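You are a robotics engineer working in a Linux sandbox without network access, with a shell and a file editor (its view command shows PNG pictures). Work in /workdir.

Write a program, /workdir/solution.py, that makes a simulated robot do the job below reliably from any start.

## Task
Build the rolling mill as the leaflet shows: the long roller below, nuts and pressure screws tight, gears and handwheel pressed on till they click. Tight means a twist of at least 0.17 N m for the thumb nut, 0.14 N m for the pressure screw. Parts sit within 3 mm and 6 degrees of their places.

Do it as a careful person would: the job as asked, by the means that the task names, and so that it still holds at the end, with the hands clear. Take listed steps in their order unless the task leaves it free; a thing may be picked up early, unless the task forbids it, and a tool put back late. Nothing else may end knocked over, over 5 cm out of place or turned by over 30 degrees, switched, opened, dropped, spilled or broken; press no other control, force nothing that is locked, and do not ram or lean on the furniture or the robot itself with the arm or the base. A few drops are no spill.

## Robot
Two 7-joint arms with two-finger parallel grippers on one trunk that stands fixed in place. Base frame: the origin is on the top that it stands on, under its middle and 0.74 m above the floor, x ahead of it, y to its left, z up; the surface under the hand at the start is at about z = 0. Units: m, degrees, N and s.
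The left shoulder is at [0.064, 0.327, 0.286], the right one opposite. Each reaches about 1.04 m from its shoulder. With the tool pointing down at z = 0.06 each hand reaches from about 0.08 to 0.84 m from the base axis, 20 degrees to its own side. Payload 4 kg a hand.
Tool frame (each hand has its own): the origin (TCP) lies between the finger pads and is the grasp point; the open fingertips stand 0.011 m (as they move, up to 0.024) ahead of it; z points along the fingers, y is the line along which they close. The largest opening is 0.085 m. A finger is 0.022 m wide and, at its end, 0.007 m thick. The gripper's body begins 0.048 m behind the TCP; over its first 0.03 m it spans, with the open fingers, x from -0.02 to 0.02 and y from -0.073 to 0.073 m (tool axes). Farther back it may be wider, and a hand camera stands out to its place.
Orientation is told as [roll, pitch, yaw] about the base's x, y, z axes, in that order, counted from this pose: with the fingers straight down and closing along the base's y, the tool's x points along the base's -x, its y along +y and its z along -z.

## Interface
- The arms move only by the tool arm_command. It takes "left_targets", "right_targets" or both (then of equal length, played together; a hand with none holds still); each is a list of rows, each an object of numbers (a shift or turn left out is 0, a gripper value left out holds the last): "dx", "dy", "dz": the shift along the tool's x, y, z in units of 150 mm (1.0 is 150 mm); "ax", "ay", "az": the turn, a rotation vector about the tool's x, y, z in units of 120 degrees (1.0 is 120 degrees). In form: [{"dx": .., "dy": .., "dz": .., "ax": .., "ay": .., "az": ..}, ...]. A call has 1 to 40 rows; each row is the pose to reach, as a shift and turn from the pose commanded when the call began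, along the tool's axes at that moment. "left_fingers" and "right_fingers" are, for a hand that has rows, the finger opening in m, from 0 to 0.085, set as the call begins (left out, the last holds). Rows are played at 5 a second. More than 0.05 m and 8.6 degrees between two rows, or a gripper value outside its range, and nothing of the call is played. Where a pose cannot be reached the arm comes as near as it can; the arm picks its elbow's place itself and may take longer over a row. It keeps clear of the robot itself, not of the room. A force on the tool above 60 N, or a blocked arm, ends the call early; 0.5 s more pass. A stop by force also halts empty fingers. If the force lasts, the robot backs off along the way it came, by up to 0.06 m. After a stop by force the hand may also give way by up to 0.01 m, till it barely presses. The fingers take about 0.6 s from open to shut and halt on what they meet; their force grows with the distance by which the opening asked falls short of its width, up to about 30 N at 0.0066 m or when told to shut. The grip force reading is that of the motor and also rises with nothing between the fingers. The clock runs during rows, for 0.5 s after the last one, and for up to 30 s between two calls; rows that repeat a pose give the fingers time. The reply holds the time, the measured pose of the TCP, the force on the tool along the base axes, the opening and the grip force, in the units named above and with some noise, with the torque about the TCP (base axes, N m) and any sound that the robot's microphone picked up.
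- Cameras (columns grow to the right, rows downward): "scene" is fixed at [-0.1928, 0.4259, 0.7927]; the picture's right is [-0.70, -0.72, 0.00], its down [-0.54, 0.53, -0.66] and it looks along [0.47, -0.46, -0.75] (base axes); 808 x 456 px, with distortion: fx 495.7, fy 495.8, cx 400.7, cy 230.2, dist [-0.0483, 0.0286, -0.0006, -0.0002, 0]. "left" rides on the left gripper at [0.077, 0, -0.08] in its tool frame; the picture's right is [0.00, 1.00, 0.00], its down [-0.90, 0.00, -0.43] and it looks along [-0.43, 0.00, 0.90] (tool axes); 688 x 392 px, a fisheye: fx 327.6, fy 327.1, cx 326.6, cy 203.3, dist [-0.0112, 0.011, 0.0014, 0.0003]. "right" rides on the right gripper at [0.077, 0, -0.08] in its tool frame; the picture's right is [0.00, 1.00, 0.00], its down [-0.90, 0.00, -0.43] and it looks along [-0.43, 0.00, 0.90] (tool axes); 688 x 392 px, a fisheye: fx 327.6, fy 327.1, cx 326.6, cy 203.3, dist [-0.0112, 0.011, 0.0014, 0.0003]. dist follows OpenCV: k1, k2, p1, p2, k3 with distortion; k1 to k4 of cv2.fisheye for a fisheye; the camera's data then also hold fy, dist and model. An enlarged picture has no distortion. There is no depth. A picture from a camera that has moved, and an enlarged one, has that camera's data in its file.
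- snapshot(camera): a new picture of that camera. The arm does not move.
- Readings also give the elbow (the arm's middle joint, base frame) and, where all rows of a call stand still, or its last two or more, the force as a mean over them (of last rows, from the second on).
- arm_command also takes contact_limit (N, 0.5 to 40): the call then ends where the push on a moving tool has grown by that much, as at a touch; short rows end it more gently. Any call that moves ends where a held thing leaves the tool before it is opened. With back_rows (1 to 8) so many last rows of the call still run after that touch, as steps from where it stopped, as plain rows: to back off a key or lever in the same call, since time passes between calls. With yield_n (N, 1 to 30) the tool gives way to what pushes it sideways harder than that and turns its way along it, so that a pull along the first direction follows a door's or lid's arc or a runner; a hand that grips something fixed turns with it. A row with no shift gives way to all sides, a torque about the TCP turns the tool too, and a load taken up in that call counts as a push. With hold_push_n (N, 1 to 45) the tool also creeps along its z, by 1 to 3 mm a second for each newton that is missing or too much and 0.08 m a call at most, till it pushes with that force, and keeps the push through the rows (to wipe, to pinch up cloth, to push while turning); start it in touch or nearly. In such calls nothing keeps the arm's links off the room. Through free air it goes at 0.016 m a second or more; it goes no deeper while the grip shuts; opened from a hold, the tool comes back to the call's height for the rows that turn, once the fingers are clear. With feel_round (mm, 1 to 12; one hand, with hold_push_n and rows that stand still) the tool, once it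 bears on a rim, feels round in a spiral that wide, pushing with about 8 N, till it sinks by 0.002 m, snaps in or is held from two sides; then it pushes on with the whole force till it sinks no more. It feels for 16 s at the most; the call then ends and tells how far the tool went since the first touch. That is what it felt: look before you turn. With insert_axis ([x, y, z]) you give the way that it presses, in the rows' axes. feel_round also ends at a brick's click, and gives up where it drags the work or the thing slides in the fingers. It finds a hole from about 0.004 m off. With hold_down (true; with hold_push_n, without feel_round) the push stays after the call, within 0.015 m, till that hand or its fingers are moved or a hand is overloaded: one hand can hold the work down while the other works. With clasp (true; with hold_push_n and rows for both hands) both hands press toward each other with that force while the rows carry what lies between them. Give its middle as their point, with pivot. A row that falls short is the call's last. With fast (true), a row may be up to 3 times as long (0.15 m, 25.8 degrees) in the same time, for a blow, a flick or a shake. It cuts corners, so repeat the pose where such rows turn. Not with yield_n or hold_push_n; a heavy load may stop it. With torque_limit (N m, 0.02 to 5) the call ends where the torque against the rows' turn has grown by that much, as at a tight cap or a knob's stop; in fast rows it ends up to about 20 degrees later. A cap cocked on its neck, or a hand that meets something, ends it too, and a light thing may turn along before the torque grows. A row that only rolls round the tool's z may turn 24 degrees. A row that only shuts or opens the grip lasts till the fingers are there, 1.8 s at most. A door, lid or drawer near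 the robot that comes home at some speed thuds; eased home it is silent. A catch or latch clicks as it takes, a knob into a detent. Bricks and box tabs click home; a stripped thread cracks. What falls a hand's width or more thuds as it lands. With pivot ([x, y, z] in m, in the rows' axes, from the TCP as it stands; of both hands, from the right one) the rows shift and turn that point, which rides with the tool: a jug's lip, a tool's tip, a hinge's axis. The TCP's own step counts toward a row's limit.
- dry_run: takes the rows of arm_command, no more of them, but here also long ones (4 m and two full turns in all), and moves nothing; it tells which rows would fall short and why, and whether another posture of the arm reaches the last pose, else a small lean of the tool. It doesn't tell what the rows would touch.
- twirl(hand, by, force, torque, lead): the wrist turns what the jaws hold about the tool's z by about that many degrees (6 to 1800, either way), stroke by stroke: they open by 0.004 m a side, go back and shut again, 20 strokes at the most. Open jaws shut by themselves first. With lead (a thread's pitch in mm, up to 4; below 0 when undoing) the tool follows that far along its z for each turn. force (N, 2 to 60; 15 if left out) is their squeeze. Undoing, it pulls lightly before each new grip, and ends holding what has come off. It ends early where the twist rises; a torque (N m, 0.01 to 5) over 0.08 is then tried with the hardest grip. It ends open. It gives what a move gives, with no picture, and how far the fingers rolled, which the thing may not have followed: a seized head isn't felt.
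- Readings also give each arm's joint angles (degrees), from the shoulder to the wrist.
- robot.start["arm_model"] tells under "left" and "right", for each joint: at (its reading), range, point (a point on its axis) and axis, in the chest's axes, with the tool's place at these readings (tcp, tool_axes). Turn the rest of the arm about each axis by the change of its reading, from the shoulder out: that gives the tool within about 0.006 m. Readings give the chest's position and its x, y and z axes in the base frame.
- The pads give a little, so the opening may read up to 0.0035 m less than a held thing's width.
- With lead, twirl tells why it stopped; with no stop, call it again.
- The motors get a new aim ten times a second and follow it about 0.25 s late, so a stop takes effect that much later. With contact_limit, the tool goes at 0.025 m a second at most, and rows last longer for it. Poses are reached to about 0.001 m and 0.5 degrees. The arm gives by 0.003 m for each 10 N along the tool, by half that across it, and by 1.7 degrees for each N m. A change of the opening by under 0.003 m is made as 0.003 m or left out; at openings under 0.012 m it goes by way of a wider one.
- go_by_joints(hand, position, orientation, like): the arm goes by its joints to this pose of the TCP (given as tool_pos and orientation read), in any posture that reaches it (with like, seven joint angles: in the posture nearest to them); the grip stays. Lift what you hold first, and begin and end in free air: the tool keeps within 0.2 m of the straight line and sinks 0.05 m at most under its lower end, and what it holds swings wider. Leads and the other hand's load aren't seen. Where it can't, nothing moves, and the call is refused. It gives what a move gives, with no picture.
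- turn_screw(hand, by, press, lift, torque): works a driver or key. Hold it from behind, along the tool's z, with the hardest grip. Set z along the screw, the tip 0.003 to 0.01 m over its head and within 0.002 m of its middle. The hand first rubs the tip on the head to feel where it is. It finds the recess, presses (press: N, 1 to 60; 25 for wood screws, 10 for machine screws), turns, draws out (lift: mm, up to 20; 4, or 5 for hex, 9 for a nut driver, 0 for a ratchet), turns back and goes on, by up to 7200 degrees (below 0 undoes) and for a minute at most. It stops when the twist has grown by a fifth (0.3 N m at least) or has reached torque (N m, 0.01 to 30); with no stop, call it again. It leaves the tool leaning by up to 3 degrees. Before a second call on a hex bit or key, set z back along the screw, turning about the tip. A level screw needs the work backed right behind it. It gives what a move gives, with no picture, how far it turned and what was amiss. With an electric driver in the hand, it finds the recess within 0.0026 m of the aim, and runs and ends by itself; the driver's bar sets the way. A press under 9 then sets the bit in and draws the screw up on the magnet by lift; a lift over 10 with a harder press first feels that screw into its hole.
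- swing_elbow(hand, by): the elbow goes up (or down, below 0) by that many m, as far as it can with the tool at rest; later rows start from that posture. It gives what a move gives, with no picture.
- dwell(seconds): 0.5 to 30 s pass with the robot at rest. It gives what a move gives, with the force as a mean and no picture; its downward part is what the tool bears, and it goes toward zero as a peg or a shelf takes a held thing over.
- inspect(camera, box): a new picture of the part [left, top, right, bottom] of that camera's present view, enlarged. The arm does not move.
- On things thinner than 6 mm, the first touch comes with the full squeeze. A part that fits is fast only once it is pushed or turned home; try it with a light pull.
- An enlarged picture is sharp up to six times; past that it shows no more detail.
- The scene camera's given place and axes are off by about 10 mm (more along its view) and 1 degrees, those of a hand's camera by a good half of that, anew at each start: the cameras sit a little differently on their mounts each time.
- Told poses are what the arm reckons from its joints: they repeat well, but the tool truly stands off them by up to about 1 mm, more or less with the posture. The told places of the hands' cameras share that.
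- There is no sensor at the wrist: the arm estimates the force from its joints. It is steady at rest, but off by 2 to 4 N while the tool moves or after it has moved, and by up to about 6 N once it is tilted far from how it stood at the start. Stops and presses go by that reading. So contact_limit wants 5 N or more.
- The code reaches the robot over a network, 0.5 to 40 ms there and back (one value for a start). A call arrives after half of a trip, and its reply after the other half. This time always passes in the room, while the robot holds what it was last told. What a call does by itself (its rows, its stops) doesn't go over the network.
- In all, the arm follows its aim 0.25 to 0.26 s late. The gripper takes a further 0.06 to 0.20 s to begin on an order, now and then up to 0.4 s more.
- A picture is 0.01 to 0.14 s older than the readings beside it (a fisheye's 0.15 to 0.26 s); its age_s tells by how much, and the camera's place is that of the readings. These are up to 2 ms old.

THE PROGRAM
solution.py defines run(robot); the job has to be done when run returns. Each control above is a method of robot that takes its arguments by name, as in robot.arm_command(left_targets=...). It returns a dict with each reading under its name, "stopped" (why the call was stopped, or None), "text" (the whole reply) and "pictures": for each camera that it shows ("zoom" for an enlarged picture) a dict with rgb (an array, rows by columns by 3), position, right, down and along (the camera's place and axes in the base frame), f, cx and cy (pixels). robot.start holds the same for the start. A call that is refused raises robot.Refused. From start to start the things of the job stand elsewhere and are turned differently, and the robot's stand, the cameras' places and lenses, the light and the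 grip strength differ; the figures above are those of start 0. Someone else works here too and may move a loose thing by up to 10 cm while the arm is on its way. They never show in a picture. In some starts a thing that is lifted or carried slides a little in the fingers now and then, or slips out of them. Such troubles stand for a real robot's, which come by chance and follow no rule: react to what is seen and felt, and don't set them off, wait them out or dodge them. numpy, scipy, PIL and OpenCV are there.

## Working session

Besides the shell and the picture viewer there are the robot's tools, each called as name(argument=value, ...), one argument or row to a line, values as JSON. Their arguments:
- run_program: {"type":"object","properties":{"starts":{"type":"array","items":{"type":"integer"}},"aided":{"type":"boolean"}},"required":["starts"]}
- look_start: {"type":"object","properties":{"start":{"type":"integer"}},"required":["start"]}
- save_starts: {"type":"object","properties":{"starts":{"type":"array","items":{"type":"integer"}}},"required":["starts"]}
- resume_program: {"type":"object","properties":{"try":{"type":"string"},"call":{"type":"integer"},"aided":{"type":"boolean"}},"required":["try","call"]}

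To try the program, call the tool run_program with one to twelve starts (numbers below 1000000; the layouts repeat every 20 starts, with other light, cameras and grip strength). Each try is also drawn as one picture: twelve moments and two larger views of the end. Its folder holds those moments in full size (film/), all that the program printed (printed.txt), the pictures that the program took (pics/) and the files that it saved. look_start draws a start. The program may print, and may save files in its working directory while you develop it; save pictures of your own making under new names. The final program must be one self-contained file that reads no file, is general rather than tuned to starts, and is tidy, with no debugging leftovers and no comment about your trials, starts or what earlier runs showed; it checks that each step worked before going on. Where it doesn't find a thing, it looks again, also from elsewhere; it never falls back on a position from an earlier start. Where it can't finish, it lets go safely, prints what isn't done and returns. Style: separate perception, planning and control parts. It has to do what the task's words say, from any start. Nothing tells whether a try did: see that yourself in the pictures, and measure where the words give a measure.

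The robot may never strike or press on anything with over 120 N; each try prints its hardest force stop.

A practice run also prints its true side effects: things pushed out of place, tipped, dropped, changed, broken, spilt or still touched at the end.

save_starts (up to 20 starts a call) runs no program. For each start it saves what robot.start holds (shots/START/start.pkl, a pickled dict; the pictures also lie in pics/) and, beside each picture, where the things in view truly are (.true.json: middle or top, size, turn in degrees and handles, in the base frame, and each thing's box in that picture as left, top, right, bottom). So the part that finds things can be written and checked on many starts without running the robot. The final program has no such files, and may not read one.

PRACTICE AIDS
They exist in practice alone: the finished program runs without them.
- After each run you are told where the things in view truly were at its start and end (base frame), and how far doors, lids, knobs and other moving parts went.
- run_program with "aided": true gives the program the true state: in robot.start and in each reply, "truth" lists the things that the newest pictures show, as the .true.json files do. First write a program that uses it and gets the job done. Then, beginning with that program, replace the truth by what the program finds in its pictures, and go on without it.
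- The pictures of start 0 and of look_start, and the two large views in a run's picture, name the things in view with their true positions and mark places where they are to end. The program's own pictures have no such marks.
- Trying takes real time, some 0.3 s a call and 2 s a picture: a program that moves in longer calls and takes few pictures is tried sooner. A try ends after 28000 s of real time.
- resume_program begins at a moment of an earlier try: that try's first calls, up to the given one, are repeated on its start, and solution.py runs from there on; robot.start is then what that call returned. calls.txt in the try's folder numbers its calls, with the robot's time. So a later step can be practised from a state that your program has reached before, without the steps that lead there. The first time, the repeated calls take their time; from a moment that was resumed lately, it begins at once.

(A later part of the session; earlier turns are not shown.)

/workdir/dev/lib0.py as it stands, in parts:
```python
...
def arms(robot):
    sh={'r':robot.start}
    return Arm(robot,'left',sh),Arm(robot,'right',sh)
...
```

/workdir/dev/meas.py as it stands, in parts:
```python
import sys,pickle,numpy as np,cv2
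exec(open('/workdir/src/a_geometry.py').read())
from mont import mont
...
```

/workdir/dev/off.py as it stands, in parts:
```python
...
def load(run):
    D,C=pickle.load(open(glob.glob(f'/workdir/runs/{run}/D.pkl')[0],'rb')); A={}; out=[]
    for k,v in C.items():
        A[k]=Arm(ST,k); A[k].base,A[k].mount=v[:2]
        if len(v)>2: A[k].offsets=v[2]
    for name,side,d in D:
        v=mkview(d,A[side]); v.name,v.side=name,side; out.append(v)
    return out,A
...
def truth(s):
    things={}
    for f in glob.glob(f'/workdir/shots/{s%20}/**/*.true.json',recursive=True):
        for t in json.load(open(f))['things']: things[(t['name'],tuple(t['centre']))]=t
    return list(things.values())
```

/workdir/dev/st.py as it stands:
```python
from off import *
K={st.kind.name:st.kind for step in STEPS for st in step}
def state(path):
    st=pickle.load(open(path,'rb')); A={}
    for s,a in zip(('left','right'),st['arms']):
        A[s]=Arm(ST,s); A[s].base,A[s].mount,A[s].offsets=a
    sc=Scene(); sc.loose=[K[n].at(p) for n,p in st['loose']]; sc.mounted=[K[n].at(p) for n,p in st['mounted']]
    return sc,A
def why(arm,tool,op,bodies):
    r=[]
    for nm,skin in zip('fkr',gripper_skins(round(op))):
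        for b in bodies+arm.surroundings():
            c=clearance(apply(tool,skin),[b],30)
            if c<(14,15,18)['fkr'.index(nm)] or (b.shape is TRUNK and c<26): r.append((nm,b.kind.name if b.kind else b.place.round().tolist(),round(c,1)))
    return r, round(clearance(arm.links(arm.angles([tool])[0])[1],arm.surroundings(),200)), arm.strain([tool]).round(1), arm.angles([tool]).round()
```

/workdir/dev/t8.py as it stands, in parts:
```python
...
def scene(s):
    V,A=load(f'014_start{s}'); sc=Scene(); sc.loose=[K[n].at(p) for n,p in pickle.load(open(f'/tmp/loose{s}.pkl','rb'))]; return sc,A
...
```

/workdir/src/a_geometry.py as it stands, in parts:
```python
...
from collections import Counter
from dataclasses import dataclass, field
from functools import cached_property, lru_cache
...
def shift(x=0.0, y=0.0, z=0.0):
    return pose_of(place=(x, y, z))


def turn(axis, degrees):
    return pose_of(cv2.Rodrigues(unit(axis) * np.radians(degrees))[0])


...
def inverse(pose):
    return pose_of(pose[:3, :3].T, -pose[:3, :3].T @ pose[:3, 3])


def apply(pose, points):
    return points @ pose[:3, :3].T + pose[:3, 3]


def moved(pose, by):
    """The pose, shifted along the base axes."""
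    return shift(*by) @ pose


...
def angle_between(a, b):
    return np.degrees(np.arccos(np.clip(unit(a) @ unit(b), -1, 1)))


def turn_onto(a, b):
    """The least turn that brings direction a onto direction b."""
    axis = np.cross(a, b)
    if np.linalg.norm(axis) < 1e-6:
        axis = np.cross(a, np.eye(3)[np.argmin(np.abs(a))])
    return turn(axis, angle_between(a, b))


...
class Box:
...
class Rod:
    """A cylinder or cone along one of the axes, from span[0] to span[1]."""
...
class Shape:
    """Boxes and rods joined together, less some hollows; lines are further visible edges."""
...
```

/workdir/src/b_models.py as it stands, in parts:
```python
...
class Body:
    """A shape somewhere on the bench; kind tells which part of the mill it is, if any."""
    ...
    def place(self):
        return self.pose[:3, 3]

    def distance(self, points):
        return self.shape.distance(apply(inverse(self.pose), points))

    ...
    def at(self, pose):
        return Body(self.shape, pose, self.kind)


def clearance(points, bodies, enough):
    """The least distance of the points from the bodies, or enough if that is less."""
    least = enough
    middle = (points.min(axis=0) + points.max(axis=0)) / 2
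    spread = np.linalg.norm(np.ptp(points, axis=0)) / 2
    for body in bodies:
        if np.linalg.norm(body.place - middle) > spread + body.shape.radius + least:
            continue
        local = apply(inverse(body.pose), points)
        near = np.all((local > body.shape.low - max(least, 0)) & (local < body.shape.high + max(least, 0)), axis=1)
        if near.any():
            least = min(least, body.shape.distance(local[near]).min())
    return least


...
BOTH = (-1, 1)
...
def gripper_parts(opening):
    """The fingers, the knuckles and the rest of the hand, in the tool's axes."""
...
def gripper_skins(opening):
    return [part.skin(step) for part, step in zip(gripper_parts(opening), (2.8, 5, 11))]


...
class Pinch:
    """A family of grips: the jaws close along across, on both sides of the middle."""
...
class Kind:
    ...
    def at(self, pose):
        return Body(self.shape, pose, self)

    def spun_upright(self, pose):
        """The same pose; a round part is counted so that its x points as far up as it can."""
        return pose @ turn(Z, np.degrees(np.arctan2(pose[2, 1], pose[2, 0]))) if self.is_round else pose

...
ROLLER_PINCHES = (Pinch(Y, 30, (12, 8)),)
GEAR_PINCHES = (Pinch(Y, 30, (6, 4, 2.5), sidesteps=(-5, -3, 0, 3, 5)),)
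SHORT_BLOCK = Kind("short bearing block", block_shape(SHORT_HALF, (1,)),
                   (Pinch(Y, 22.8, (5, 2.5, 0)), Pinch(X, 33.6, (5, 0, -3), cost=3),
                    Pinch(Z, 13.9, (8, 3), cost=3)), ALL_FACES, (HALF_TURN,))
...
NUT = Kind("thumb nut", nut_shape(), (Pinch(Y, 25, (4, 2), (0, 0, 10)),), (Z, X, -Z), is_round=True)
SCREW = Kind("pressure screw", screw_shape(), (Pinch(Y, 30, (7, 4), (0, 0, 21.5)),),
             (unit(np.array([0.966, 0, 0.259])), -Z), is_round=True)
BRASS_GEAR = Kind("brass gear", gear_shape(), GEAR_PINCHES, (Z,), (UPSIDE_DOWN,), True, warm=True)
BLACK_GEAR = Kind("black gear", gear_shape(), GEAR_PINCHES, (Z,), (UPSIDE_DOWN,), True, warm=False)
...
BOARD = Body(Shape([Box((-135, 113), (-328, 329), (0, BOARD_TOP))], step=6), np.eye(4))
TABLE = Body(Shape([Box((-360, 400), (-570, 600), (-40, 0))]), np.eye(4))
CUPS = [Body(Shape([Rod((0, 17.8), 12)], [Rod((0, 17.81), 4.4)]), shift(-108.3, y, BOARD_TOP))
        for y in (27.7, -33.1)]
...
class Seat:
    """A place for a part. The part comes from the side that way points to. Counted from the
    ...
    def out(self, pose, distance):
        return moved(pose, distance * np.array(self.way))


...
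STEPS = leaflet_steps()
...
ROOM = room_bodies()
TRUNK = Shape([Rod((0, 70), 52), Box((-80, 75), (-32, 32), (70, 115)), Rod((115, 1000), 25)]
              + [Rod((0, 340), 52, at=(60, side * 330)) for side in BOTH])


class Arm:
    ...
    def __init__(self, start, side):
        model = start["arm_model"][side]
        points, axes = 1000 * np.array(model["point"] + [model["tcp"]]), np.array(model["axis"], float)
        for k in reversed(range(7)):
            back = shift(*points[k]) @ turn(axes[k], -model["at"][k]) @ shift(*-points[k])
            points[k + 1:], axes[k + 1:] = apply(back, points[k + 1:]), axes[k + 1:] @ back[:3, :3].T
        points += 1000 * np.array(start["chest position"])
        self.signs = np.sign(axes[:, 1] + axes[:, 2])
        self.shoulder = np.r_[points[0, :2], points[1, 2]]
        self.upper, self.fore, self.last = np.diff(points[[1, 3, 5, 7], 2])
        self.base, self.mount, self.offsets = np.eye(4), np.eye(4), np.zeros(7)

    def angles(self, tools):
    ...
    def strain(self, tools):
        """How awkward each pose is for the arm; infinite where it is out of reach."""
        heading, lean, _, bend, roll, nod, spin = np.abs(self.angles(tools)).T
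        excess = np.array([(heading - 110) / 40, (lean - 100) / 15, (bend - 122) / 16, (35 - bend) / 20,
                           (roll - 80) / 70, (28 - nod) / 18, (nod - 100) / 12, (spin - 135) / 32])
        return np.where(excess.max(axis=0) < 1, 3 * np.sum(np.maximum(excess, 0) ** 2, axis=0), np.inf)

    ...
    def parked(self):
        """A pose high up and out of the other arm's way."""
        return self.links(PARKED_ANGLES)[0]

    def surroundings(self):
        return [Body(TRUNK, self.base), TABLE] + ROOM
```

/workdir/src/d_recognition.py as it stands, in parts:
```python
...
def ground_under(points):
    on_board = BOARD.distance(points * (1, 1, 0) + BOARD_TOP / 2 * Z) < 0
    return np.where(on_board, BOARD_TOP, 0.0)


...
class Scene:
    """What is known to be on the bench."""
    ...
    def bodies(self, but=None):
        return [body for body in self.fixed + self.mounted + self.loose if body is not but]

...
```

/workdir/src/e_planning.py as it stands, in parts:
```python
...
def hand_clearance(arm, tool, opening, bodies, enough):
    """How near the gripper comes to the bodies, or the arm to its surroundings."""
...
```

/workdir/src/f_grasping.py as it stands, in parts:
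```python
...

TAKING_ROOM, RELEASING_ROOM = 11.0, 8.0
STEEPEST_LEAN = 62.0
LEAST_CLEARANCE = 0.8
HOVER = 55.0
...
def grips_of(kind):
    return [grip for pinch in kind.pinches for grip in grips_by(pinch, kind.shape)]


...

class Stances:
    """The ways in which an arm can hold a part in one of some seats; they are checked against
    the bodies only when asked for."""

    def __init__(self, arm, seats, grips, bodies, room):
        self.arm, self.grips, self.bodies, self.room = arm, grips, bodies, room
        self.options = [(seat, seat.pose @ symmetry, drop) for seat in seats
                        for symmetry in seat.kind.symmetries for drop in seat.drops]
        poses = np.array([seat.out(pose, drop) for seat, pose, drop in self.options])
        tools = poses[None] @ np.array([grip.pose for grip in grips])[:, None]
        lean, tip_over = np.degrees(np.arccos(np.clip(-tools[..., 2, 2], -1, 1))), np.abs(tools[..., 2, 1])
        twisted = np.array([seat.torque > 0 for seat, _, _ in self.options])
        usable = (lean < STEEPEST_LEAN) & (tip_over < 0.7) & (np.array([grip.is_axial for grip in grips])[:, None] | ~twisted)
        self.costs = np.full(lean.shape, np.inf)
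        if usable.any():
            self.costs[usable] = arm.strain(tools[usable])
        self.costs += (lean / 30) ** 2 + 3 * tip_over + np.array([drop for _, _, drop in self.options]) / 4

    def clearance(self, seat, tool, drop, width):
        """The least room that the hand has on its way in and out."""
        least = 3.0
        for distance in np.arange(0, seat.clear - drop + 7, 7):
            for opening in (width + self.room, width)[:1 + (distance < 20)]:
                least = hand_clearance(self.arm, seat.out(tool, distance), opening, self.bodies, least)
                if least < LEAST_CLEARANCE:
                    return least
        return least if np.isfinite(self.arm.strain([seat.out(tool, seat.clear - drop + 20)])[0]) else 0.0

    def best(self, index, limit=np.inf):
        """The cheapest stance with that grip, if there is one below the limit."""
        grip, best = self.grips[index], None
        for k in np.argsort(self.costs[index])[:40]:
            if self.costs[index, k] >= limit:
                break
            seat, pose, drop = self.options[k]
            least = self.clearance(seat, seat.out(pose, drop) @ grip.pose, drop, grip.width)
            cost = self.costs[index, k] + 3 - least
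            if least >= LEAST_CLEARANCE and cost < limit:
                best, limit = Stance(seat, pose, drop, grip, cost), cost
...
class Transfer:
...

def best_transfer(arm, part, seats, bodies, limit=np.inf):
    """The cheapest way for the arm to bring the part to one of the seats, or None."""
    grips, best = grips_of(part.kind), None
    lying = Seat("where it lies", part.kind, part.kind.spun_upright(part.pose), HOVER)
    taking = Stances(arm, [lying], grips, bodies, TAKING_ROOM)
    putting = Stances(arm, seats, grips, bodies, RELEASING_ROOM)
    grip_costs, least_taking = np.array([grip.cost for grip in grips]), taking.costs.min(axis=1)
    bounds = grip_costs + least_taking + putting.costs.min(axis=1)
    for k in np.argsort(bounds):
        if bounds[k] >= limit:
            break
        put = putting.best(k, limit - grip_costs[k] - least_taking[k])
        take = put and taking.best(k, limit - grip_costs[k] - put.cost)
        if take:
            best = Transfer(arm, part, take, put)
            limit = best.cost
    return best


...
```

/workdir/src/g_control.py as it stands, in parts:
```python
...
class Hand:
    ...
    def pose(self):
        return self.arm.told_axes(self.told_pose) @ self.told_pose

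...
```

resume_program(
  try="015_start12",
  call=103,
)

```text
start 12: the program ran to its end; ended at 353 s after 130 calls; force stops 0; side effects: none; picture: runs/016_start12/film.png
truly, at the start (base frame, m): short bearing block middle [0.255, 0.154, 0.019], turned 167.0 degrees; tall bearing block middle [0.167, 0.213, 0.015], turned 104.0 degrees; short bearing block middle [0.23, 0.322, 0.019], turned -90.0 degrees; short bearing block middle [0.336, 0.321, 0.019], turned 1.0 degrees; tall bearing block middle [0.332, 0.266, 0.027], turned 144.0 degrees; short bearing block middle [0.292, 0.322, 0.019], turned -90.0 degrees; long roller middle [0.38, 0.258, 0.027], turned 180.0 degrees; short roller middle [0.4, -0.154, 0.027], turned 180.0 degrees; top bridge middle [0.323, -0.148, 0.027], turned -90.0 degrees; brass gear middle [0.245, -0.124, 0.027], turned 180.0 degrees; black gear middle [0.245, -0.179, 0.027], turned 180.0 degrees; handwheel middle [0.245, -0.24, 0.05], turned 180.0 degrees; thumb nut middle [0.177, 0.139, 0.008], turned -132.0 degrees; pressure screw middle [0.246, -0.04, 0.023], turned -168.0 degrees; thumb nut middle [0.174, 0.032, 0.012], turned 92.0 degrees; pressure screw middle [0.173, -0.101, 0.011], turned -60.0 degrees
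truly, at the end (base frame, m): short bearing block middle [0.255, 0.154, 0.019], turned 167.0 degrees; tall bearing block middle [0.167, 0.213, 0.015], turned 104.0 degrees; short bearing block middle [0.23, 0.322, 0.019], turned -90.0 degrees; short bearing block middle [0.336, 0.321, 0.019], turned 1.0 degrees; tall bearing block middle [0.332, 0.266, 0.027], turned 144.0 degrees; short bearing block middle [0.292, 0.322, 0.019], turned -90.0 degrees; long roller middle [0.38, 0.258, 0.027], turned 180.0 degrees; short roller middle [0.4, -0.154, 0.027], turned 180.0 degrees; top bridge middle [0.323, -0.148, 0.027], turned -90.0 degrees; brass gear middle [0.245, -0.124, 0.027], turned 180.0 degrees; black gear middle [0.245, -0.179, 0.027], turned 180.0 degrees; handwheel middle [0.245, -0.24, 0.05], turned 180.0 degrees; thumb nut middle [0.177, 0.139, 0.008], turned -132.0 degrees; pressure screw middle [0.246, -0.04, 0.023], turned -168.0 degrees; thumb nut middle [0.174, 0.032, 0.012], turned 92.0 degrees; pressure screw middle [0.173, -0.101, 0.011], turned -60.0 degrees
after joints [-0.13 -0.48  0.19]
slow
[[ 0.17  0.27 -0.13 -0.03  0.27  0.17 -0.03]
 [ 0.02 -0.08 -0.08 -0.18  0.12  0.52  0.42]
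 [ 0.19 -0.11 -0.51 -0.01  0.29  0.19 -0.11]]
fast
[[-0.53 -0.23 -0.13 -0.03  0.27 -0.03  0.07]
 [ 0.02  0.22  0.42  0.22  0.32  0.32  0.42]
 [-0.01 -0.01 -0.01 -0.01  0.09  0.09  0.29]]
short
[[-0.33 -0.33 -0.23 -0.03 -0.23  0.07  0.17]
 [ 0.32  0.12  0.12  0.12  0.12  0.42  0.52]
 [-0.01 -0.41  0.19 -0.01 -0.11  0.39 -0.31]]
steps of 2
[[ 0.06 -0.14  0.06 -0.24 -0.13  0.07 -0.03 -0.13 -0.03 -0.13]
 [ 0.12  0.12  0.22  0.22  0.12  0.42  0.42  0.22 -0.18 -0.08]
 [-0.3  -0.3   0.2  -0.1  -0.2  -0.3   0.6   0.09  0.09 -0.31]]
steps of 2 with limit
[[-0.04 -0.14 -0.24 -0.04 -0.13 -0.03  0.07 -0.03 -0.13 -0.13]
 [ 0.42  0.12  0.02  0.12  0.22  0.42  0.42  0.22  0.42  0.12]
 [-0.2  -0.5  -0.5   0.1  -0.2  -0.2  -0.4   0.49 -0.11 -0.41]]
after joints [-0.08 -0.13 -0.14]
slow
[[-0.18 -0.08  0.02  0.22  0.12  0.22  0.12]
 [ 0.07  0.07  0.07  0.17 -0.13  0.07 -0.03]
 [ 0.26  0.06 -0.44  0.06 -0.54 -0.04  0.16]]
fast
[[ 0.12  0.02  0.42 -0.08  0.32  0.12  0.22]
 [-0.23 -0.43 -0.23 -0.33 -0.03 -0.43 -0.43]
 [-0.34 -0.44  0.36 -0.44 -0.44 -0.14  0.06]]
short
[[ 0.12  0.32  0.52  0.12  0.32  0.22  0.22]
 [-0.23 -0.03 -0.03 -0.33 -0.23  0.07 -0.23]
 [-0.04 -0.34  0.26 -0.04  0.16 -0.04  0.06]]
steps of 2
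[[-0.09  0.01  0.21 -0.08  0.02 -0.18  0.32  0.12  0.12  0.12]
 [-0.33 -0.43 -0.03 -0.13 -0.03 -0.23 -0.03  0.07 -0.03 -0.23]
 [ 0.06 -0.34  0.26  0.26 -0.14 -0.74 -0.54  0.36  0.26 -0.24]]
steps of 2 with limit
[[ 0.01  0.11  0.11  0.12  0.02  0.12  0.32 -0.58 -0.18  0.02]
 [ 0.17  0.17  0.17  0.07  0.17 -0.03  0.47 -0.13  0.37  0.07]
 [-0.14 -0.64  0.66  0.26  0.26 -0.34 -0.34  0.16 -0.54 -0.44]]
```

```bash
cd /workdir/dev && cat > u2.py <<'E'
from st import *
sc,A=state('../runs/015_start12/state01.pkl')
for b in sc.loose:
    if 'block' in b.kind.name: print(b.kind.name,b.place,b.pose[:3,2],b.pose[:3,0])
print([ (t['name'],t['centre'],{k:v for k,v in t.items() if k not in('name','centre','box','size')}) for t in truth(12) if 'short bear' in t['name']])
E
python u2.py | cut -c1-900; python - <<'E'
import cv2
a=cv2.imread('/workdir/runs/015_start12/v0143_follow0.jpg'); b=cv2.imread('/workdir/runs/015_start12/film/09_232s.png'); print(a.shape,b.shape)
E
ls /workdir/runs/015_start12/pics | head -40 | tr '\n' ' '; cat mont.py
```

```text
tall bearing block [-157.77  161.05   15.25] [-0.  0.  1.] [0.97 0.23 0.  ]
short bearing block [ 10.85 269.5   18.93] [ 0. -0.  1.] [-0.02  1.   -0.  ]
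short bearing block [-94.86 270.62  18.93] [-0. -0. -1.] [-1. -0.  0.]
short bearing block [-32.93 270.68  18.93] [-0. -0. -1.] [-1.  0.  0.]
tall bearing block [  7.11 214.55  27.25] [-0. -0. -1.] [ 0.59  0.81 -0.  ]
[('short bearing block', [0.255, 0.154, 0.019], {'yaw': 167.0, 'tilt': 0, 'foot_top_z': [0.012, 0.026]}), ('short bearing block', [0.23, 0.322, 0.019], {'yaw': -90.0, 'tilt': 180, 'foot_top_z': [0.012, 0.026]}), ('short bearing block', [0.336, 0.321, 0.019], {'yaw': 1.0, 'tilt': 0, 'foot_top_z': [0.012, 0.026]}), ('short bearing block', [0.292, 0.322, 0.019], {'yaw': -90.0, 'tilt': 180, 'foot_top_z': [0.012, 0.026]})]
(688, 688, 3) (400, 640, 3)
000_left.json 000_left.png 000_right.json 000_right.png 000_scene.json 000_scene.png 008_zoom.json 008_zoom.png 011_zoom.json 011_zoom.png 015_zoom.json 015_zoom.png 019_zoom.json 019_zoom.png 022_zoom.json 022_zoom.png 026_zoom.json 026_zoom.png 029_zoom.json 029_zoom.png 033_zoom.json 033_zoom.png 036_zoom.json 036_zoom.png 041_zoom.json 041_zoom.png 044_zoom.json 044_zoom.png 048_zoom.json 048_zoom.png 052_zoom.json 052_zoom.png 056_zoom.json 056_zoom.png 060_zoom.json 060_zoom.png 063_zoom.json 063_zoom.png 067_zoom.json 067_zoom.png import sys, cv2, numpy as np
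def mont(ims,cols,out,scale=1.0):
    ims=[cv2.imread(i) if isinstance(i,str) else i for i in ims]
    if scale!=1: ims=[cv2.resize(i,None,fx=scale,fy=scale,interpolation=cv2.INTER_AREA) for i in ims]
    h=max(i.shape[0] for i in ims); w=max(i.shape[1] for i in ims)
    rows=(len(ims)+cols-1)//cols
    M=np.zeros((rows*h,cols*w,3),np.uint8)
    for k,i in enumerate(ims):
        M[k//cols*h:k//cols*h+i.shape[0],k%cols*w:k%cols*w+i.shape[1]]=i
    cv2.imwrite(out,M)
if __name__=='__main__':
    mont(sys.argv[4:],int(sys.argv[2]),sys.argv[1],float(sys.argv[3]))
```

```bash
cd /workdir && python - <<'E'
def sub(p,a,b):
    s=open(p).read(); assert s.count(a)==1,(p,a,s.count(a)); open(p,'w').write(s.replace(a,b))
sub('src/a_geometry.py',"from dataclasses import dataclass, field","from dataclasses import dataclass")
s=open('src/b_models.py').read()
i=s.index('def clearance(points'); j=s.index('# ====',i)
s=s[:i]+'''def distances(points, bodies, enough):
    """How far each point is from the nearest of the bodies, or enough if that is less."""
    least, reach = np.full(len(points), float(enough)), max(enough, 0)
    middle = (points.min(axis=0) + points.max(axis=0)) / 2
    spread = np.linalg.norm(np.ptp(points, axis=0)) / 2
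    for body in bodies:
        if np.linalg.norm(body.place - middle) < spread + body.shape.radius + reach:
            local = apply(inverse(body.pose), points)
            near = np.all((local > body.shape.low - reach) & (local < body.shape.high + reach), axis=1)
            if near.any():
                least[near] = np.minimum(least[near], body.shape.distance(local[near]))
    return least


def clearance(points, bodies, enough):
    return distances(points, bodies, enough).min()


'''+s[j:]
open('src/b_models.py','w').write(s)
sub('src/b_models.py','''TRUNK = Shape([Rod((0, 70), 52), Box((-80, 75), (-32, 32), (70, 115)), Rod((115, 1000), 25)]
              + [Rod((0, 340), 52, at=(60, side * 330)) for side in BOTH])
''','''

def trunk_shape(side):
    """The robot as the arm on that side finds it, with the other arm parked."""
    return Shape([Rod((0, 70), 52), Box((-80, 75), (-32, 32), (70, 115)), Rod((115, 1000), 25),
                  Rod((0, 340), 52, at=(60, side * 330)), Rod((0, 750), 65, at=(60, -side * 330))])
''')
sub('src/b_models.py','''        self.base, self.mount, self.offsets = np.eye(4), np.eye(4), np.zeros(7)
''','''        self.side = np.sign(self.shoulder[1])
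        self.trunk = trunk_shape(self.side)
        self.base, self.mount, self.offsets = np.eye(4), np.eye(4), np.zeros(7)
''')
sub('src/b_models.py','''        excess = np.array([(heading - 110) / 40, (lean - 100) / 15, (bend - 122) / 16, (35 - bend) / 20,
                           (roll - 80) / 70, (28 - nod) / 18, (nod - 100) / 12, (spin - 135) / 32])''',
'''        crossing = -self.side * apply(inverse(self.base), np.asarray(tools)[:, :3, 3])[:, 1]
        excess = np.array([(heading - 110) / 40, (lean - 100) / 15, (bend - 122) / 16, (35 - bend) / 20,
                           (roll - 80) / 70, (28 - nod) / 18, (nod - 100) / 12, (spin - 135) / 32,
                           (crossing - 100) / 220])''')
sub('src/b_models.py',"[Body(TRUNK, self.base), TABLE]","[Body(self.trunk, self.base), TABLE]")

s=open('src/f_grasping.py').read()
s=s.replace("TAKING_ROOM, RELEASING_ROOM = 11.0, 8.0","FINGER_ROOM = 7.5")
i=s.index('class Stances:'); j=s.index('    def clearance(self, seat')
s=s[:i]+'''class Stances:
    """The ways in which an arm can hold a part in one of some seats. They are checked closely
    only when asked for; those near a shunned pose of the tool cost more."""

    def __init__(self, arm, seats, grips, bodies, shunned):
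        self.arm, self.grips, self.bodies = arm, grips, bodies
        self.options = [(seat, seat.pose @ symmetry, drop) for seat in seats
                        for symmetry in seat.kind.symmetries for drop in seat.drops]
        poses = np.array([seat.out(pose, drop) for seat, pose, drop in self.options])
        tools = poses[None] @ np.array([grip.pose for grip in grips])[:, None]
        lean, tip_over = np.degrees(np.arccos(np.clip(-tools[..., 2, 2], -1, 1))), np.abs(tools[..., 2, 1])
        twisted = np.array([seat.torque > 0 for seat, _, _ in self.options])
        axial, widths = (np.array(values)[:, None] for values in zip(*((grip.is_axial, grip.width) for grip in grips)))
        usable = (lean < STEEPEST_LEAN) & (tip_over < 0.7) & (axial | ~twisted)
        self.costs = np.full(lean.shape, np.inf)
        for width in np.unique(widths):
            some = usable & (widths == width)
            if some.any():
                self.costs[some] = self.rough_costs(tools[some], width)
        self.costs += (lean / 30) ** 2 + 3 * tip_over + np.array([drop for _, _, drop in self.options]) / 4
        for tool in shunned:
            self.costs += 3 * (np.sum((tools - tool)[..., :3, :] ** 2 / (0.1, 0.1, 0.1, 400), axis=(2, 3)) < 1)

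    def rough_costs(self, tools, width):
        """The arm's strain, or infinity where a corner of the gripper is plainly in something."""
        corners = np.concatenate([part.corners for part in gripper_parts(round(width + FINGER_ROOM))[:2]])
        points = corners @ tools[:, :3, :3].transpose(0, 2, 1) + tools[:, None, :3, 3]
        least = distances(points.reshape(-1, 3), self.bodies + [TABLE], 1).reshape(len(tools), -1).min(axis=1)
        return np.where(least >= LEAST_CLEARANCE, self.arm.strain(tools), np.inf)

'''+s[j:]
s=s.replace("width + self.room","width + FINGER_ROOM")
i=s.index('def best_transfer(')
s=s[:i]+'''def best_transfer(arm, part, seats, bodies, shunned, limit):
    """The cheapest way for the arm to bring the part to one of the seats, or None."""
    grips, best = grips_of(part.kind), None
    lying = Seat("where it lies", part.kind, part.kind.spun_upright(part.pose), HOVER)
    taking, putting = (Stances(arm, some, grips, bodies, shunned) for some in ([lying], seats))
    grip_costs, least_putting = np.array([grip.cost for grip in grips]), putting.costs.min(axis=1)
    bounds = grip_costs + least_putting + taking.costs.min(axis=1)
    for k in np.argsort(bounds):
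        if bounds[k] >= limit:
            break
        take = taking.best(k, limit - grip_costs[k] - least_putting[k])
        put = take and putting.best(k, limit - grip_costs[k] - take.cost)
        if put:
            best = Transfer(arm, part, take, put)
            limit = best.cost
    return best


def free_spots(near, radius, bodies, surroundings, count=2):
    """Level places with much room around and above them, not far from the given one."""
    spots = np.array([(x, y, 0.0) for x in range(-260, 81, 20) for y in range(-300, 301, 20)])
    spots[:, 2] = ground_under(spots)
    ring = np.array([apply(turn(Z, angle), (radius + 8) * X) for angle in range(0, 360, 45)])
    spots = spots[np.all(ground_under(spots[:, None] + ring) == spots[:, 2:], axis=1)]
    room = np.minimum(distances(spots + 10 * Z, [body for body in bodies if body is not BOARD], 200) - radius,
                      distances(spots + 150 * Z, surroundings, 200) - 90)
    costs = np.where(room > 12, np.linalg.norm(spots - near, axis=1) / 10 - np.minimum(room, 55), np.inf)
    chosen = []
    for k in np.argsort(costs)[:np.isfinite(costs).sum()]:
        if len(chosen) < count and all(np.linalg.norm(spots[k] - spot) > 70 for spot in chosen):
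            chosen.append(spots[k])
    return chosen


def turn_needed(kind, up, goal):
    """How far a part that has this direction of its own on top must be tipped to fit the goal."""
    return min(angle_between(symmetry[:3, :3] @ up, goal[2, :3]) for symmetry in kind.symmetries)


def resting_seats(part, goal, bodies, surroundings):
    """Groups of seats in which to put the part down; those come first in which it lies most as
    the goal pose has it."""
    kind = part.kind
    cups = [cup for cup in CUPS if clearance(apply(cup.pose, 25 * Z)[None], bodies + [part], 5) >= 5]
    if kind is SCREW and cups:
        yield [Seat("cup", kind, moved(cup.pose, 28.6 * Z), 32, 17.2, (1, 5)) for cup in cups]
    spots = free_spots(part.place, kind.shape.radius, bodies, surroundings)
    rests = sorted(kind.rests[:1] if kind is SCREW else kind.rests, key=lambda rest: turn_needed(kind, rest, goal))
    for rest in rests if spots else ():
        height = -np.min(kind.shape.corners @ rest)
        yaws = [0] if kind.is_round and abs(rest[2]) == 1 else range(0, 360, 30)
        yield [Seat("free place", kind, shift(*spot + height * Z) @ turn(Z, yaw) @ turn_onto(rest, Z), 40, drops=(1, 4))
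               for spot in spots for yaw in yaws]


def next_transfer(arms, seats, scene, shunned):
    """What to do next for the seats: bring a part to one, or else put a part down better, or
    else take away what hems it in; or None. The arms come with what it costs to call on each."""
    def cheapest(parts, places):
        best, limit = None, np.inf
        for part, (arm, extra) in itertools.product(parts, arms):
            transfer = best_transfer(arm, part, places, scene.bodies(but=part), shunned, limit - extra)
            if transfer:
                best, limit = transfer, transfer.cost + extra
        return best

    def put_down(part, goal, groups):
        places = resting_seats(part, goal, scene.bodies(but=part), arms[0][0].surroundings())
        return (cheapest([part], some) for some in itertools.islice(places, groups))

    def choices():
        kind, goal = seats[0].kind, seats[0].pose
        parts = sorted((part for part in scene.loose if part.kind is kind),
                       key=lambda part: turn_needed(kind, part.pose[2, :3], goal))
        yield cheapest(parts, seats)
        for groups, part in itertools.product((1, 3), parts):
            yield from put_down(part, goal, groups)
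            gaps = {other: other.distance(part.place) for other in scene.loose if other is not part}
            for other in sorted((other for other in gaps if gaps[other] < 60), key=gaps.get):
                yield from put_down(other, other.pose, groups)

    return next(filter(None, choices()), None)
'''
open('src/f_grasping.py','w').write(s)
E
cat > dev/t7.py <<'E'
from st import *
def plan_all(sc,A):
    cur=A['right']; out=[]
    for step in STEPS:
        for seat in step:
            if any(b.kind is seat.kind and np.linalg.norm(b.place - seat.pose[:3, 3]) < 6 for b in sc.mounted): continue
            for i in range(6):
                t0=time.time(); tr=next_transfer([(a,0 if a is cur else 0.5) for a in A.values()],[seat],sc,[])
                if tr is None: out.append(f'NONE {seat.name}'); break
                cur=tr.arm; sc.loose.remove(tr.part); b=tr.part.at(tr.putting.pose)
                out.append('%s%s %s c%.0f w%d l%d/%d d%g %.0fs'%(seat.name[:5],'>%s %s'%(tr.part.kind.name[:5],tr.putting.seat.name[:4]) if tr.putting.seat is not seat else '','L' if cur is A['left'] else 'R',tr.cost,tr.taking.grip.width,angle_between(tr.taking.tool[:3,2],-Z),angle_between(tr.putting.tool[:3,2],-Z),tr.putting.drop,time.time()-t0))
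                if tr.putting.seat is seat: sc.mounted.append(b); break
                sc.loose.append(b)
    return ' | '.join(out)
for s in sys.argv[1:]:
    if s.endswith('pkl'): sc,A=state(s)
    else:
        V,A=load(f'014_start{s}'); sc=Scene(); sc.loose=[K[n].at(p) for n,p in pickle.load(open(f'/tmp/loose{s}.pkl','rb'))]
    print(s,plan_all(sc,A),flush=True)
E
sed -i 's/b.shape is TRUNK/b.shape is arm.trunk/' dev/st.py
ls /tmp/loose*; cd dev; (python t7.py ../runs/015_start12/state00.pkl 0 > /tmp/o1 2>&1 & python t7.py 1 2 > /tmp/o2 2>&1; wait); cat /tmp/o1 /tmp/o2
```

```text
/tmp/loose1.pkl
/tmp/loose12.pkl
/tmp/loose2.pkl
/tmp/loose4.pkl
Still running in the background as job /tmp/bash_jobs.1000/284106e95c37 (pid 3633).
```

```bash
cat /tmp/o1 /tmp/o2; ps aux | grep t7 | head
```

```text
agent     3666  0.0  0.0   4320  2612 ?        S    01:46   0:00 grep t7
```

```bash
cd /workdir && cat > dev/ed.py <<'E'
def sub(p,a,b):
    p='/workdir/'+p; s=open(p).read(); assert s.count(a)==1,(p,a,s.count(a)); open(p,'w').write(s.replace(a,b))
def between(p,a,b,new):
    p='/workdir/'+p; s=open(p).read(); i=s.index(a); j=s.index(b,i) if b else len(s); open(p,'w').write(s[:i]+new+s[j:])
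E
cd dev && python - <<'E'
from ed import *
sub('src/b_models.py',"Pinch(Y, 30, (6, 4, 2.5), sidesteps=(-5, -3, 0, 3, 5))","Pinch(Y, 30, (6, 3.5), sidesteps=(-8.5, -6, 6, 8.5))")
between('src/f_grasping.py','def resting_seats(','def next_transfer(','''def can_be_tipped(arm, pose, goal, bodies):
    """Whether the hand has room to lean over a part from the side that is to come on top."""
    x, y, z = pose[:3, :3] @ goal[2, :3]
    leaning = shift(*pose[:3, 3] + 20 * Z) @ turn(Z, np.degrees(np.arctan2(y, x))) @ turn(Y, 45)
    tools = [leaning @ turn(Z, spin) @ STRAIGHT_DOWN for spin in (0, 180)]
    return abs(z) > 0.9 or any(arm.strain([tool])[0] < 1 and hand_clearance(arm, tool, 40, bodies, 10) >= 10
                               for tool in tools)


def resting_seats(arm, part, goal, bodies):
    """Groups of seats in which to put the part down; those come first in which it lies most as
    the goal pose has it."""
    kind = part.kind
    cups = [cup for cup in CUPS if clearance(apply(cup.pose, 25 * Z)[None], bodies + [part], 5) >= 5]
    if kind is SCREW and cups:
        yield [Seat("cup", kind, moved(cup.pose, 28.6 * Z), 32, 17.2, (1, 5)) for cup in cups]
    spots = free_spots(part.place, kind.shape.radius, bodies, arm.surroundings())
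    for rest in sorted(kind.rests[:1] if kind is SCREW else kind.rests, key=lambda up: turn_needed(kind, up, goal)):
        height = -np.min(kind.shape.corners @ rest)
        yaws = [0] if kind.is_round and abs(rest[2]) == 1 else range(0, 360, 45)
        poses = [shift(*spot + height * Z) @ turn(Z, yaw) @ turn_onto(rest, Z) for spot in spots for yaw in yaws]
        yield [Seat("free place", kind, pose, 40, drops=(1, 4)) for pose in poses if can_be_tipped(arm, pose, goal, bodies)]


''')
between('src/f_grasping.py','def next_transfer(',None,'''def next_transfer(arms, seats, scene, shunned):
    """What to do next for the seats: bring a part to one, or else put a part down better, or
    else take away what hems it in; or None. The arms come with what it costs to call on each."""
    def cheapest(choices):
        best, limit = None, np.inf
        for part, (arm, extra), places in choices:
            transfer = places and best_transfer(arm, part, places, scene.bodies(but=part), shunned, limit - extra)
            if transfer:
                best, limit = transfer, transfer.cost + extra
        return best

    def put_down(part, goal, ranks):
        groups = zip(*(resting_seats(arm, part, goal, scene.bodies(but=part)) for arm, _ in arms))
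        return (cheapest(zip([part] * len(arms), arms, places)) for places in itertools.islice(groups, *ranks))

    def transfers():
        kind, goal = seats[0].kind, seats[0].pose
        parts = sorted((part for part in scene.loose if part.kind is kind),
                       key=lambda part: turn_needed(kind, part.pose[2, :3], goal))
        yield cheapest(itertools.product(parts, arms, [seats]))
        for ranks, part in itertools.product(((0, 1), (1, 3)), parts):
            yield from put_down(part, goal, ranks)
            gaps = {other: other.distance(part.place) for other in scene.loose if other is not part}
            for other in sorted((other for other in gaps if gaps[other] < 45), key=gaps.get):
                yield from put_down(other, other.pose, ranks)

    return next(filter(None, transfers()), None)
''')
E
export OMP_NUM_THREADS=1 OPENBLAS_NUM_THREADS=1; (LOUD=1 timeout -s INT 150 python t7.py ../runs/015_start12/state00.pkl 2>&1 | grep -v '^ ' | cut -c1-60 | tr '\n' '|' >/tmp/o1 &  LOUD=1 timeout -s INT 150 python t7.py 2 2>&1 | grep -v '^ ' | cut -c1-60 | tr '\n' '|' > /tmp/o2; wait); sleep 1; cat /tmp/o1; echo; cat /tmp/o2
```

```text
lower R c4 w22 l0/0 d5 2s|lower L c10 w22 l14/14 d10 1s|long >tall  free L c2 w22 l15/15 d1 3s|long  L c2 w30 l0/0 d0.5 0s|middl L c3 w22 l15/15 d0.5 3s|middl R c3 w22 l0/0 d0.5 1s|short R c1 w30 l0/0 d0.5 0s|upper L c7 w22 l15/14 d9.5 1s|upper>short free L c6 w22 l30/29 d1 2s|upper L c8 w22 l14/14 d9.5 0s|top b L c1 w29 l0/0 d0.5 0s|thumb R c2 w25 l0/0 d0 1s|brass R c5 w30 l15/14 d0 4s|black L c5 w30 l11/14 d0 4s|handw L c2 w75 l15/14 d0 1s|../runs/015_start12/state00.pkl lower R c4 w22 l0/0 d5 2s | |
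lower R c3 w22 l0/0 d5 2s|lower>short free R c9 w22 l29/60 d1 5s|lower R c11 w22 l45/45 d15 3s|long  R c2 w30 l0/0 d0.5 0s|middl R c2 w22 l0/0 d0.5 2s|middl L c4 w22 l0/0 d0.5 1s|short R c2 w30 l0/0 d0.5 0s|upper R c6 w22 l0/0 d9.5 1s|top b R c2 w29 l14/14 d0.5 0s|thumb>press cup L c4 w30 l29/44 d1 2s|thumb>press cup L c0 w30 l0/0 d1 3s|press L c0 w30 l0/0 d0 0s|press>press cup R c6 w30 l20/59 d1 1s|press L c0 w30 l0/0 d0 0s|handw R c6 w75 l33/33 d0 2s|2 lower R c3 w22 l0/0 d5 2s | lower>short free R c9 w22 l29/|
```

```bash
cd /workdir/dev && cat > u3.py <<'E'
from st import *
def info(sc,A,kinds):
  for b in sc.loose:
    if b.kind in kinds:
        g=grips_of(b.kind); ly=Seat('x',b.kind,b.kind.spun_upright(b.pose),HOVER); r=[]
        for a in A.values():
            S=Stances(a,[ly],g,sc.bodies(but=b),[]); ok=[k for k in range(len(g)) if np.isfinite(S.costs[k]).any()]
            r.append((len(ok),sorted({round(angle_between(g[k].pose[:3,2],-Z)) for k in ok if S.best(k)})))
        print(b.kind.name,b.place,b.pose[:3,2],r, 'base',apply(inverse(a.base),b.place).round())
sc,A=state('../runs/015_start12/state00.pkl'); info(sc,A,(NUT,SCREW))
for b in sc.loose:
    if b.kind in (NUT,SCREW): print([[len(x) for x in resting_seats(a,b,np.eye(4),sc.bodies(but=b))] for a in A.values()], free_spots(b.place,b.shape.radius,sc.bodies(but=b),A['left'].surroundings()))
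V,A=load(f'014_start2'); sc=Scene(); sc.loose=[K[n].at(p) for n,p in pickle.load(open(f'/tmp/loose2.pkl','rb'))]; info(sc,A,(NUT,SHORT_BLOCK,BRASS_GEAR,BLACK_GEAR))
E
timeout 300 python u3.py
```

```text
pressure screw [-151.69 -152.76   10.34] [-0.49  0.83  0.26] [(32, [75, 90, 105]), (24, [60])] base [ 174. -101.   10.]
thumb nut [-147.79   86.98    0.  ] [0. 0. 1.] [(14, [15]), (24, [0, 15])] base [177. 138.  -0.]
pressure screw [-79.37 -91.24  22.34] [0.95 0.17 0.26] [(42, [75, 90, 105]), (28, [75, 90, 105])] base [246. -40.  22.]
thumb nut [-143.92  -20.09   12.34] [-1.   -0.04  0.  ] [(48, [90, 105]), (48, [90, 105])] base [181.  31.  12.]
[[2, 0], [2, 0]] [array([-180., -200.,    0.]), array([-260., -200.,    0.])]
[[2, 0, 2], [2, 0, 2]] [array([-180.,   80.,    0.]), array([-80., 180.,  12.])]
[[2, 0], [2, 0]] [array([-220., -200.,    0.]), array([-240.,  100.,    0.])]
[[2, 0, 2], [2, 0, 2]] [array([-220.,  100.,    0.]), array([-80., 180.,  12.])]
brass gear [ -80.94 -175.84   26.25] [-0.02 -1.    0.02] [(184, [60, 75, 90, 105, 120]), (108, [60, 120])] base [ 245. -223.   26.]
black gear [ -81.17 -231.     25.62] [-0.01 -1.   -0.03] [(200, [45, 60, 75, 90, 105, 120, 135]), (68, [])] base [ 245. -279.   26.]
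short bearing block [-133.93  136.81   19.12] [ 0. -0.  1.] [(28, [0, 15, 30, 45]), (40, [0, 15, 30, 45])] base [191.  89.  19.]
short bearing block [-148.6   307.84   13.56] [-0.65 -0.37  0.66] [(0, []), (40, [60])] base [176. 260.  13.]
short bearing block [-32.9  269.84  20.19] [ 0.  0. -1.] [(34, [150, 165]), (58, [135, 150, 165, 180])] base [291. 222.  20.]
short bearing block [-95.5  269.84  20.21] [ 0. -0. -1.] [(16, [135, 150, 165]), (54, [135, 150, 165, 180])] base [229. 222.  20.]
thumb nut [-145.32 -121.65    1.35] [-0.35 -0.05  0.94] [(36, []), (10, [])] base [ 181. -169.    1.]
thumb nut [-136.01   47.88   10.23] [-0.95 -0.    0.31] [(32, [60]), (32, [60])] base [189.   0.  10.]
```

```bash
cd /workdir/dev && python - <<'E'
from ed import *
sub('src/f_grasping.py',"pose[:3, 3] + 20 * Z) @ turn(Z, np.deg","pose[:3, 3] + 35 * Z) @ turn(Z, np.deg")
E
cat >> st.py <<'E'
def explain(arm,seats,kind,bodies,n=6,pick=lambda g:True):
    g=[x for x in grips_of(kind) if pick(x)]; S=Stances(arm,seats,g,bodies,[]); idx=np.argsort(S.costs.ravel())[:n]
    for i in idx:
        k,o=divmod(i,S.costs.shape[1])
        if not np.isfinite(S.costs[k,o]): break
        seat,pose,drop=S.options[o]; t=seat.out(pose,drop)@g[k].pose; res='ok'
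        for d in np.arange(0,seat.clear-drop+7,7):
            bad=[(op,why2(arm,seat.out(t,d),op,bodies)) for op in (g[k].width+FINGER_ROOM,g[k].width) if hand_clearance(arm,seat.out(t,d),op,bodies,3)<LEAST_CLEARANCE]
            if bad: res=(d,bad[0]); break
        print('  c%.1f'%S.costs[k,o],'z',t[:3,2],'y',t[:3,1],'grip',inverse(g[k].pose)[:3,3],res)
def why2(arm,tool,op,bodies):
    r=[]
    for nm,skin in zip('fkr',gripper_skins(round(op))):
        for b in bodies+arm.surroundings():
            c=clearance(apply(tool,skin),[b],30)
            if c<(.8,1.8,4.8)['fkr'.index(nm)] or (b.shape is arm.trunk and c<12.8): r.append((nm,b.kind.name if b.kind else ('trunk' if b.shape is arm.trunk else b.place.round().tolist()),float(round(c,1))))
    return r
E
cat > u3.py <<'E'
from st import *
V,A=load(f'014_start2'); sc=Scene(); sc.loose=[K[n].at(p) for n,p in pickle.load(open(f'/tmp/loose2.pkl','rb'))]
b=[b for b in sc.loose if b.kind is NUT][0]
for a in A.values(): explain(a,[Seat('x',b.kind,b.kind.spun_upright(b.pose),HOVER)],NUT,sc.bodies(but=b),4)
sc.mounted=[s.kind.at(s.pose) for st in STEPS[:8] for s in st]
print('gear'); explain(A['right'],[STEPS[8][0]],BRASS_GEAR,sc.bodies(),14)
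b=[b for b in sc.loose if b.kind is BRASS_GEAR][0]
explain(A['right'],[Seat('x',b.kind,b.kind.spun_upright(b.pose),HOVER)],b.kind,sc.bodies(but=b),14,lambda g:abs(angle_between(g.pose[:3,2],Z)-75)<1)
E
timeout 300 python u3.py | cut -c1-200
```

```text
  c0.7 z [-0.17  0.11 -0.98] y [-0.11 -0.99 -0.09] grip [ 5.    0.   28.58] (np.float64(0.0), (32.5, [('f', [0.0, 0.0, 0.0], 0.5)]))
  c0.7 z [-0.17  0.11 -0.98] y [0.11 0.99 0.09] grip [-5.    0.   28.58] (np.float64(0.0), (32.5, [('f', [0.0, 0.0, 0.0], 0.5)]))
  c0.7 z [-0.17  0.11 -0.98] y [0.11 0.99 0.09] grip [-5.    0.   28.58] (np.float64(0.0), (32.5, [('f', [0.0, 0.0, 0.0], 0.5)]))
  c0.7 z [-0.17  0.11 -0.98] y [-0.11 -0.99 -0.09] grip [ 5.    0.   28.58] (np.float64(0.0), (32.5, [('f', [0.0, 0.0, 0.0], 0.5)]))
  c1.7 z [-0.63 -0.08 -0.77] y [ 0.13 -0.99 -0.  ] grip [ 8.66  0.   24.92] (np.float64(0.0), (32.5, [('f', [0.0, 0.0, 0.0], -2.3), ('k', 'brass gear', 1.8), ('r', [0.0, 0.0, 0.0], 2.5)]))
  c1.7 z [-0.63 -0.08 -0.77] y [ 0.13 -0.99 -0.  ] grip [ 8.66  0.   26.92] (np.float64(0.0), (32.5, [('f', [0.0, 0.0, 0.0], -1.8), ('r', [0.0, 0.0, 0.0], 2.3)]))
  c1.7 z [-0.63 -0.08 -0.77] y [ 0.13 -0.99 -0.  ] grip [ 8.66  0.   24.92] (np.float64(0.0), (32.5, [('f', [0.0, 0.0, 0.0], -2.3), ('k', 'brass gear', 1.8), ('r', [0.0, 0.0, 0.0], 2.5)]))
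  c1.7 z [-0.63 -0.08 -0.77] y [ 0.13 -0.99 -0.  ] grip [ 8.66  0.   26.92] (np.float64(0.0), (32.5, [('f', [0.0, 0.0, 0.0], -1.8), ('r', [0.0, 0.0, 0.0], 2.3)]))
gear
  c1.3 z [-0.25  0.26 -0.93] y [-0.97  0.    0.26] grip [-6.    0.   20.05] ok
  c1.3 z [-0.25  0.26 -0.93] y [-0.97  0.    0.26] grip [-8.5   0.   17.55] ok
  c1.3 z [-0.25  0.26 -0.93] y [ 0.97 -0.   -0.26] grip [ 8.5   0.   20.05] ok
  c1.3 z [-0.25  0.26 -0.93] y [ 0.97 -0.   -0.26] grip [ 8.5   0.   17.55] ok
  c1.3 z [-0.25  0.26 -0.93] y [ 0.97 -0.   -0.26] grip [ 6.    0.   20.05] ok
  c1.3 z [-0.25  0.26 -0.93] y [-0.97  0.    0.26] grip [-8.5   0.   20.05] ok
  c1.3 z [-0.25  0.26 -0.93] y [ 0.97 -0.   -0.26] grip [ 8.5   0.   17.55] ok
  c1.3 z [-0.25  0.26 -0.93] y [-0.97  0.    0.26] grip [-8.5   0.   20.05] ok
  c1.3 z [-0.25  0.26 -0.93] y [-0.97  0.    0.26] grip [-8.5   0.   20.05] ok
  c1.3 z [-0.25  0.26 -0.93] y [ 0.97 -0.   -0.26] grip [ 8.5   0.   17.55] ok
  c1.3 z [-0.25  0.26 -0.93] y [-0.97  0.    0.26] grip [-6.    0.   20.05] ok
  c1.3 z [-0.25  0.26 -0.93] y [-0.97  0.    0.26] grip [-8.5   0.   17.55] ok
  c1.3 z [-0.25  0.26 -0.93] y [ 0.97 -0.   -0.26] grip [ 6.    0.   20.05] ok
  c1.3 z [-0.25  0.26 -0.93] y [ 0.97 -0.   -0.26] grip [ 8.5   0.   20.05] ok
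  c3.1 z [-0.   -0.28 -0.96] y [ 1.   -0.02 -0.  ] grip [-8.5   0.   20.05] (np.float64(0.0), (30, [('f', [-80.0, -176.0, 12.0], 0.2)]))
  c3.1 z [-0.   -0.28 -0.96] y [ 1.   -0.02  0.  ] grip [-8.5   0.   20.05] (np.float64(0.0), (30, [('f', [-80.0, -176.0, 12.0], 0.2)]))
  c3.2 z [-0.   -0.28 -0.96] y [ 1.   -0.02 -0.  ] grip [-8.5   0.   17.55] (np.float64(0.0), (30, [('f', [-80.0, -176.0, 12.0], -0.9)]))
  c3.2 z [-0.   -0.28 -0.96] y [ 1.   -0.02  0.  ] grip [-8.5   0.   17.55] (np.float64(0.0), (30, [('f', [-80.0, -176.0, 12.0], -0.9)]))
  c3.3 z [-0.   -0.28 -0.96] y [ 1.   -0.02 -0.  ] grip [-6.    0.   20.05] (np.float64(0.0), (30, [('f', [-80.0, -176.0, 12.0], 0.2)]))
  c3.3 z [-0.   -0.28 -0.96] y [ 1.   -0.02  0.  ] grip [-6.    0.   20.05] (np.float64(0.0), (30, [('f', [-80.0, -176.0, 12.0], 0.2)]))
  c5.3 z [-0.   -0.28 -0.96] y [-1.    0.02  0.  ] grip [ 8.5   0.   20.05] (np.float64(0.0), (30, [('f', [-80.0, -176.0, 12.0], 0.2)]))
  c5.3 z [-0.   -0.28 -0.96] y [-1.    0.02 -0.  ] grip [ 8.5   0.   20.05] (np.float64(0.0), (30, [('f', [-80.0, -176.0, 12.0], 0.2)]))
  c5.4 z [-0.   -0.28 -0.96] y [-1.    0.02  0.  ] grip [ 6.    0.   20.05] (np.float64(0.0), (30, [('f', [-80.0, -176.0, 12.0], 0.2)]))
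  c5.4 z [-0.   -0.28 -0.96] y [-1.    0.02 -0.  ] grip [ 6.    0.   20.05] (np.float64(0.0), (30, [('f', [-80.0, -176.0, 12.0], 0.2)]))
  c5.5 z [-0.   -0.28 -0.96] y [-1.    0.02  0.  ] grip [ 8.5   0.   17.55] (np.float64(0.0), (30, [('f', [-80.0, -176.0, 12.0], -0.9)]))
  c5.5 z [-0.   -0.28 -0.96] y [-1.    0.02 -0.  ] grip [ 8.5   0.   17.55] (np.float64(0.0), (30, [('f', [-80.0, -176.0, 12.0], -0.9)]))
```

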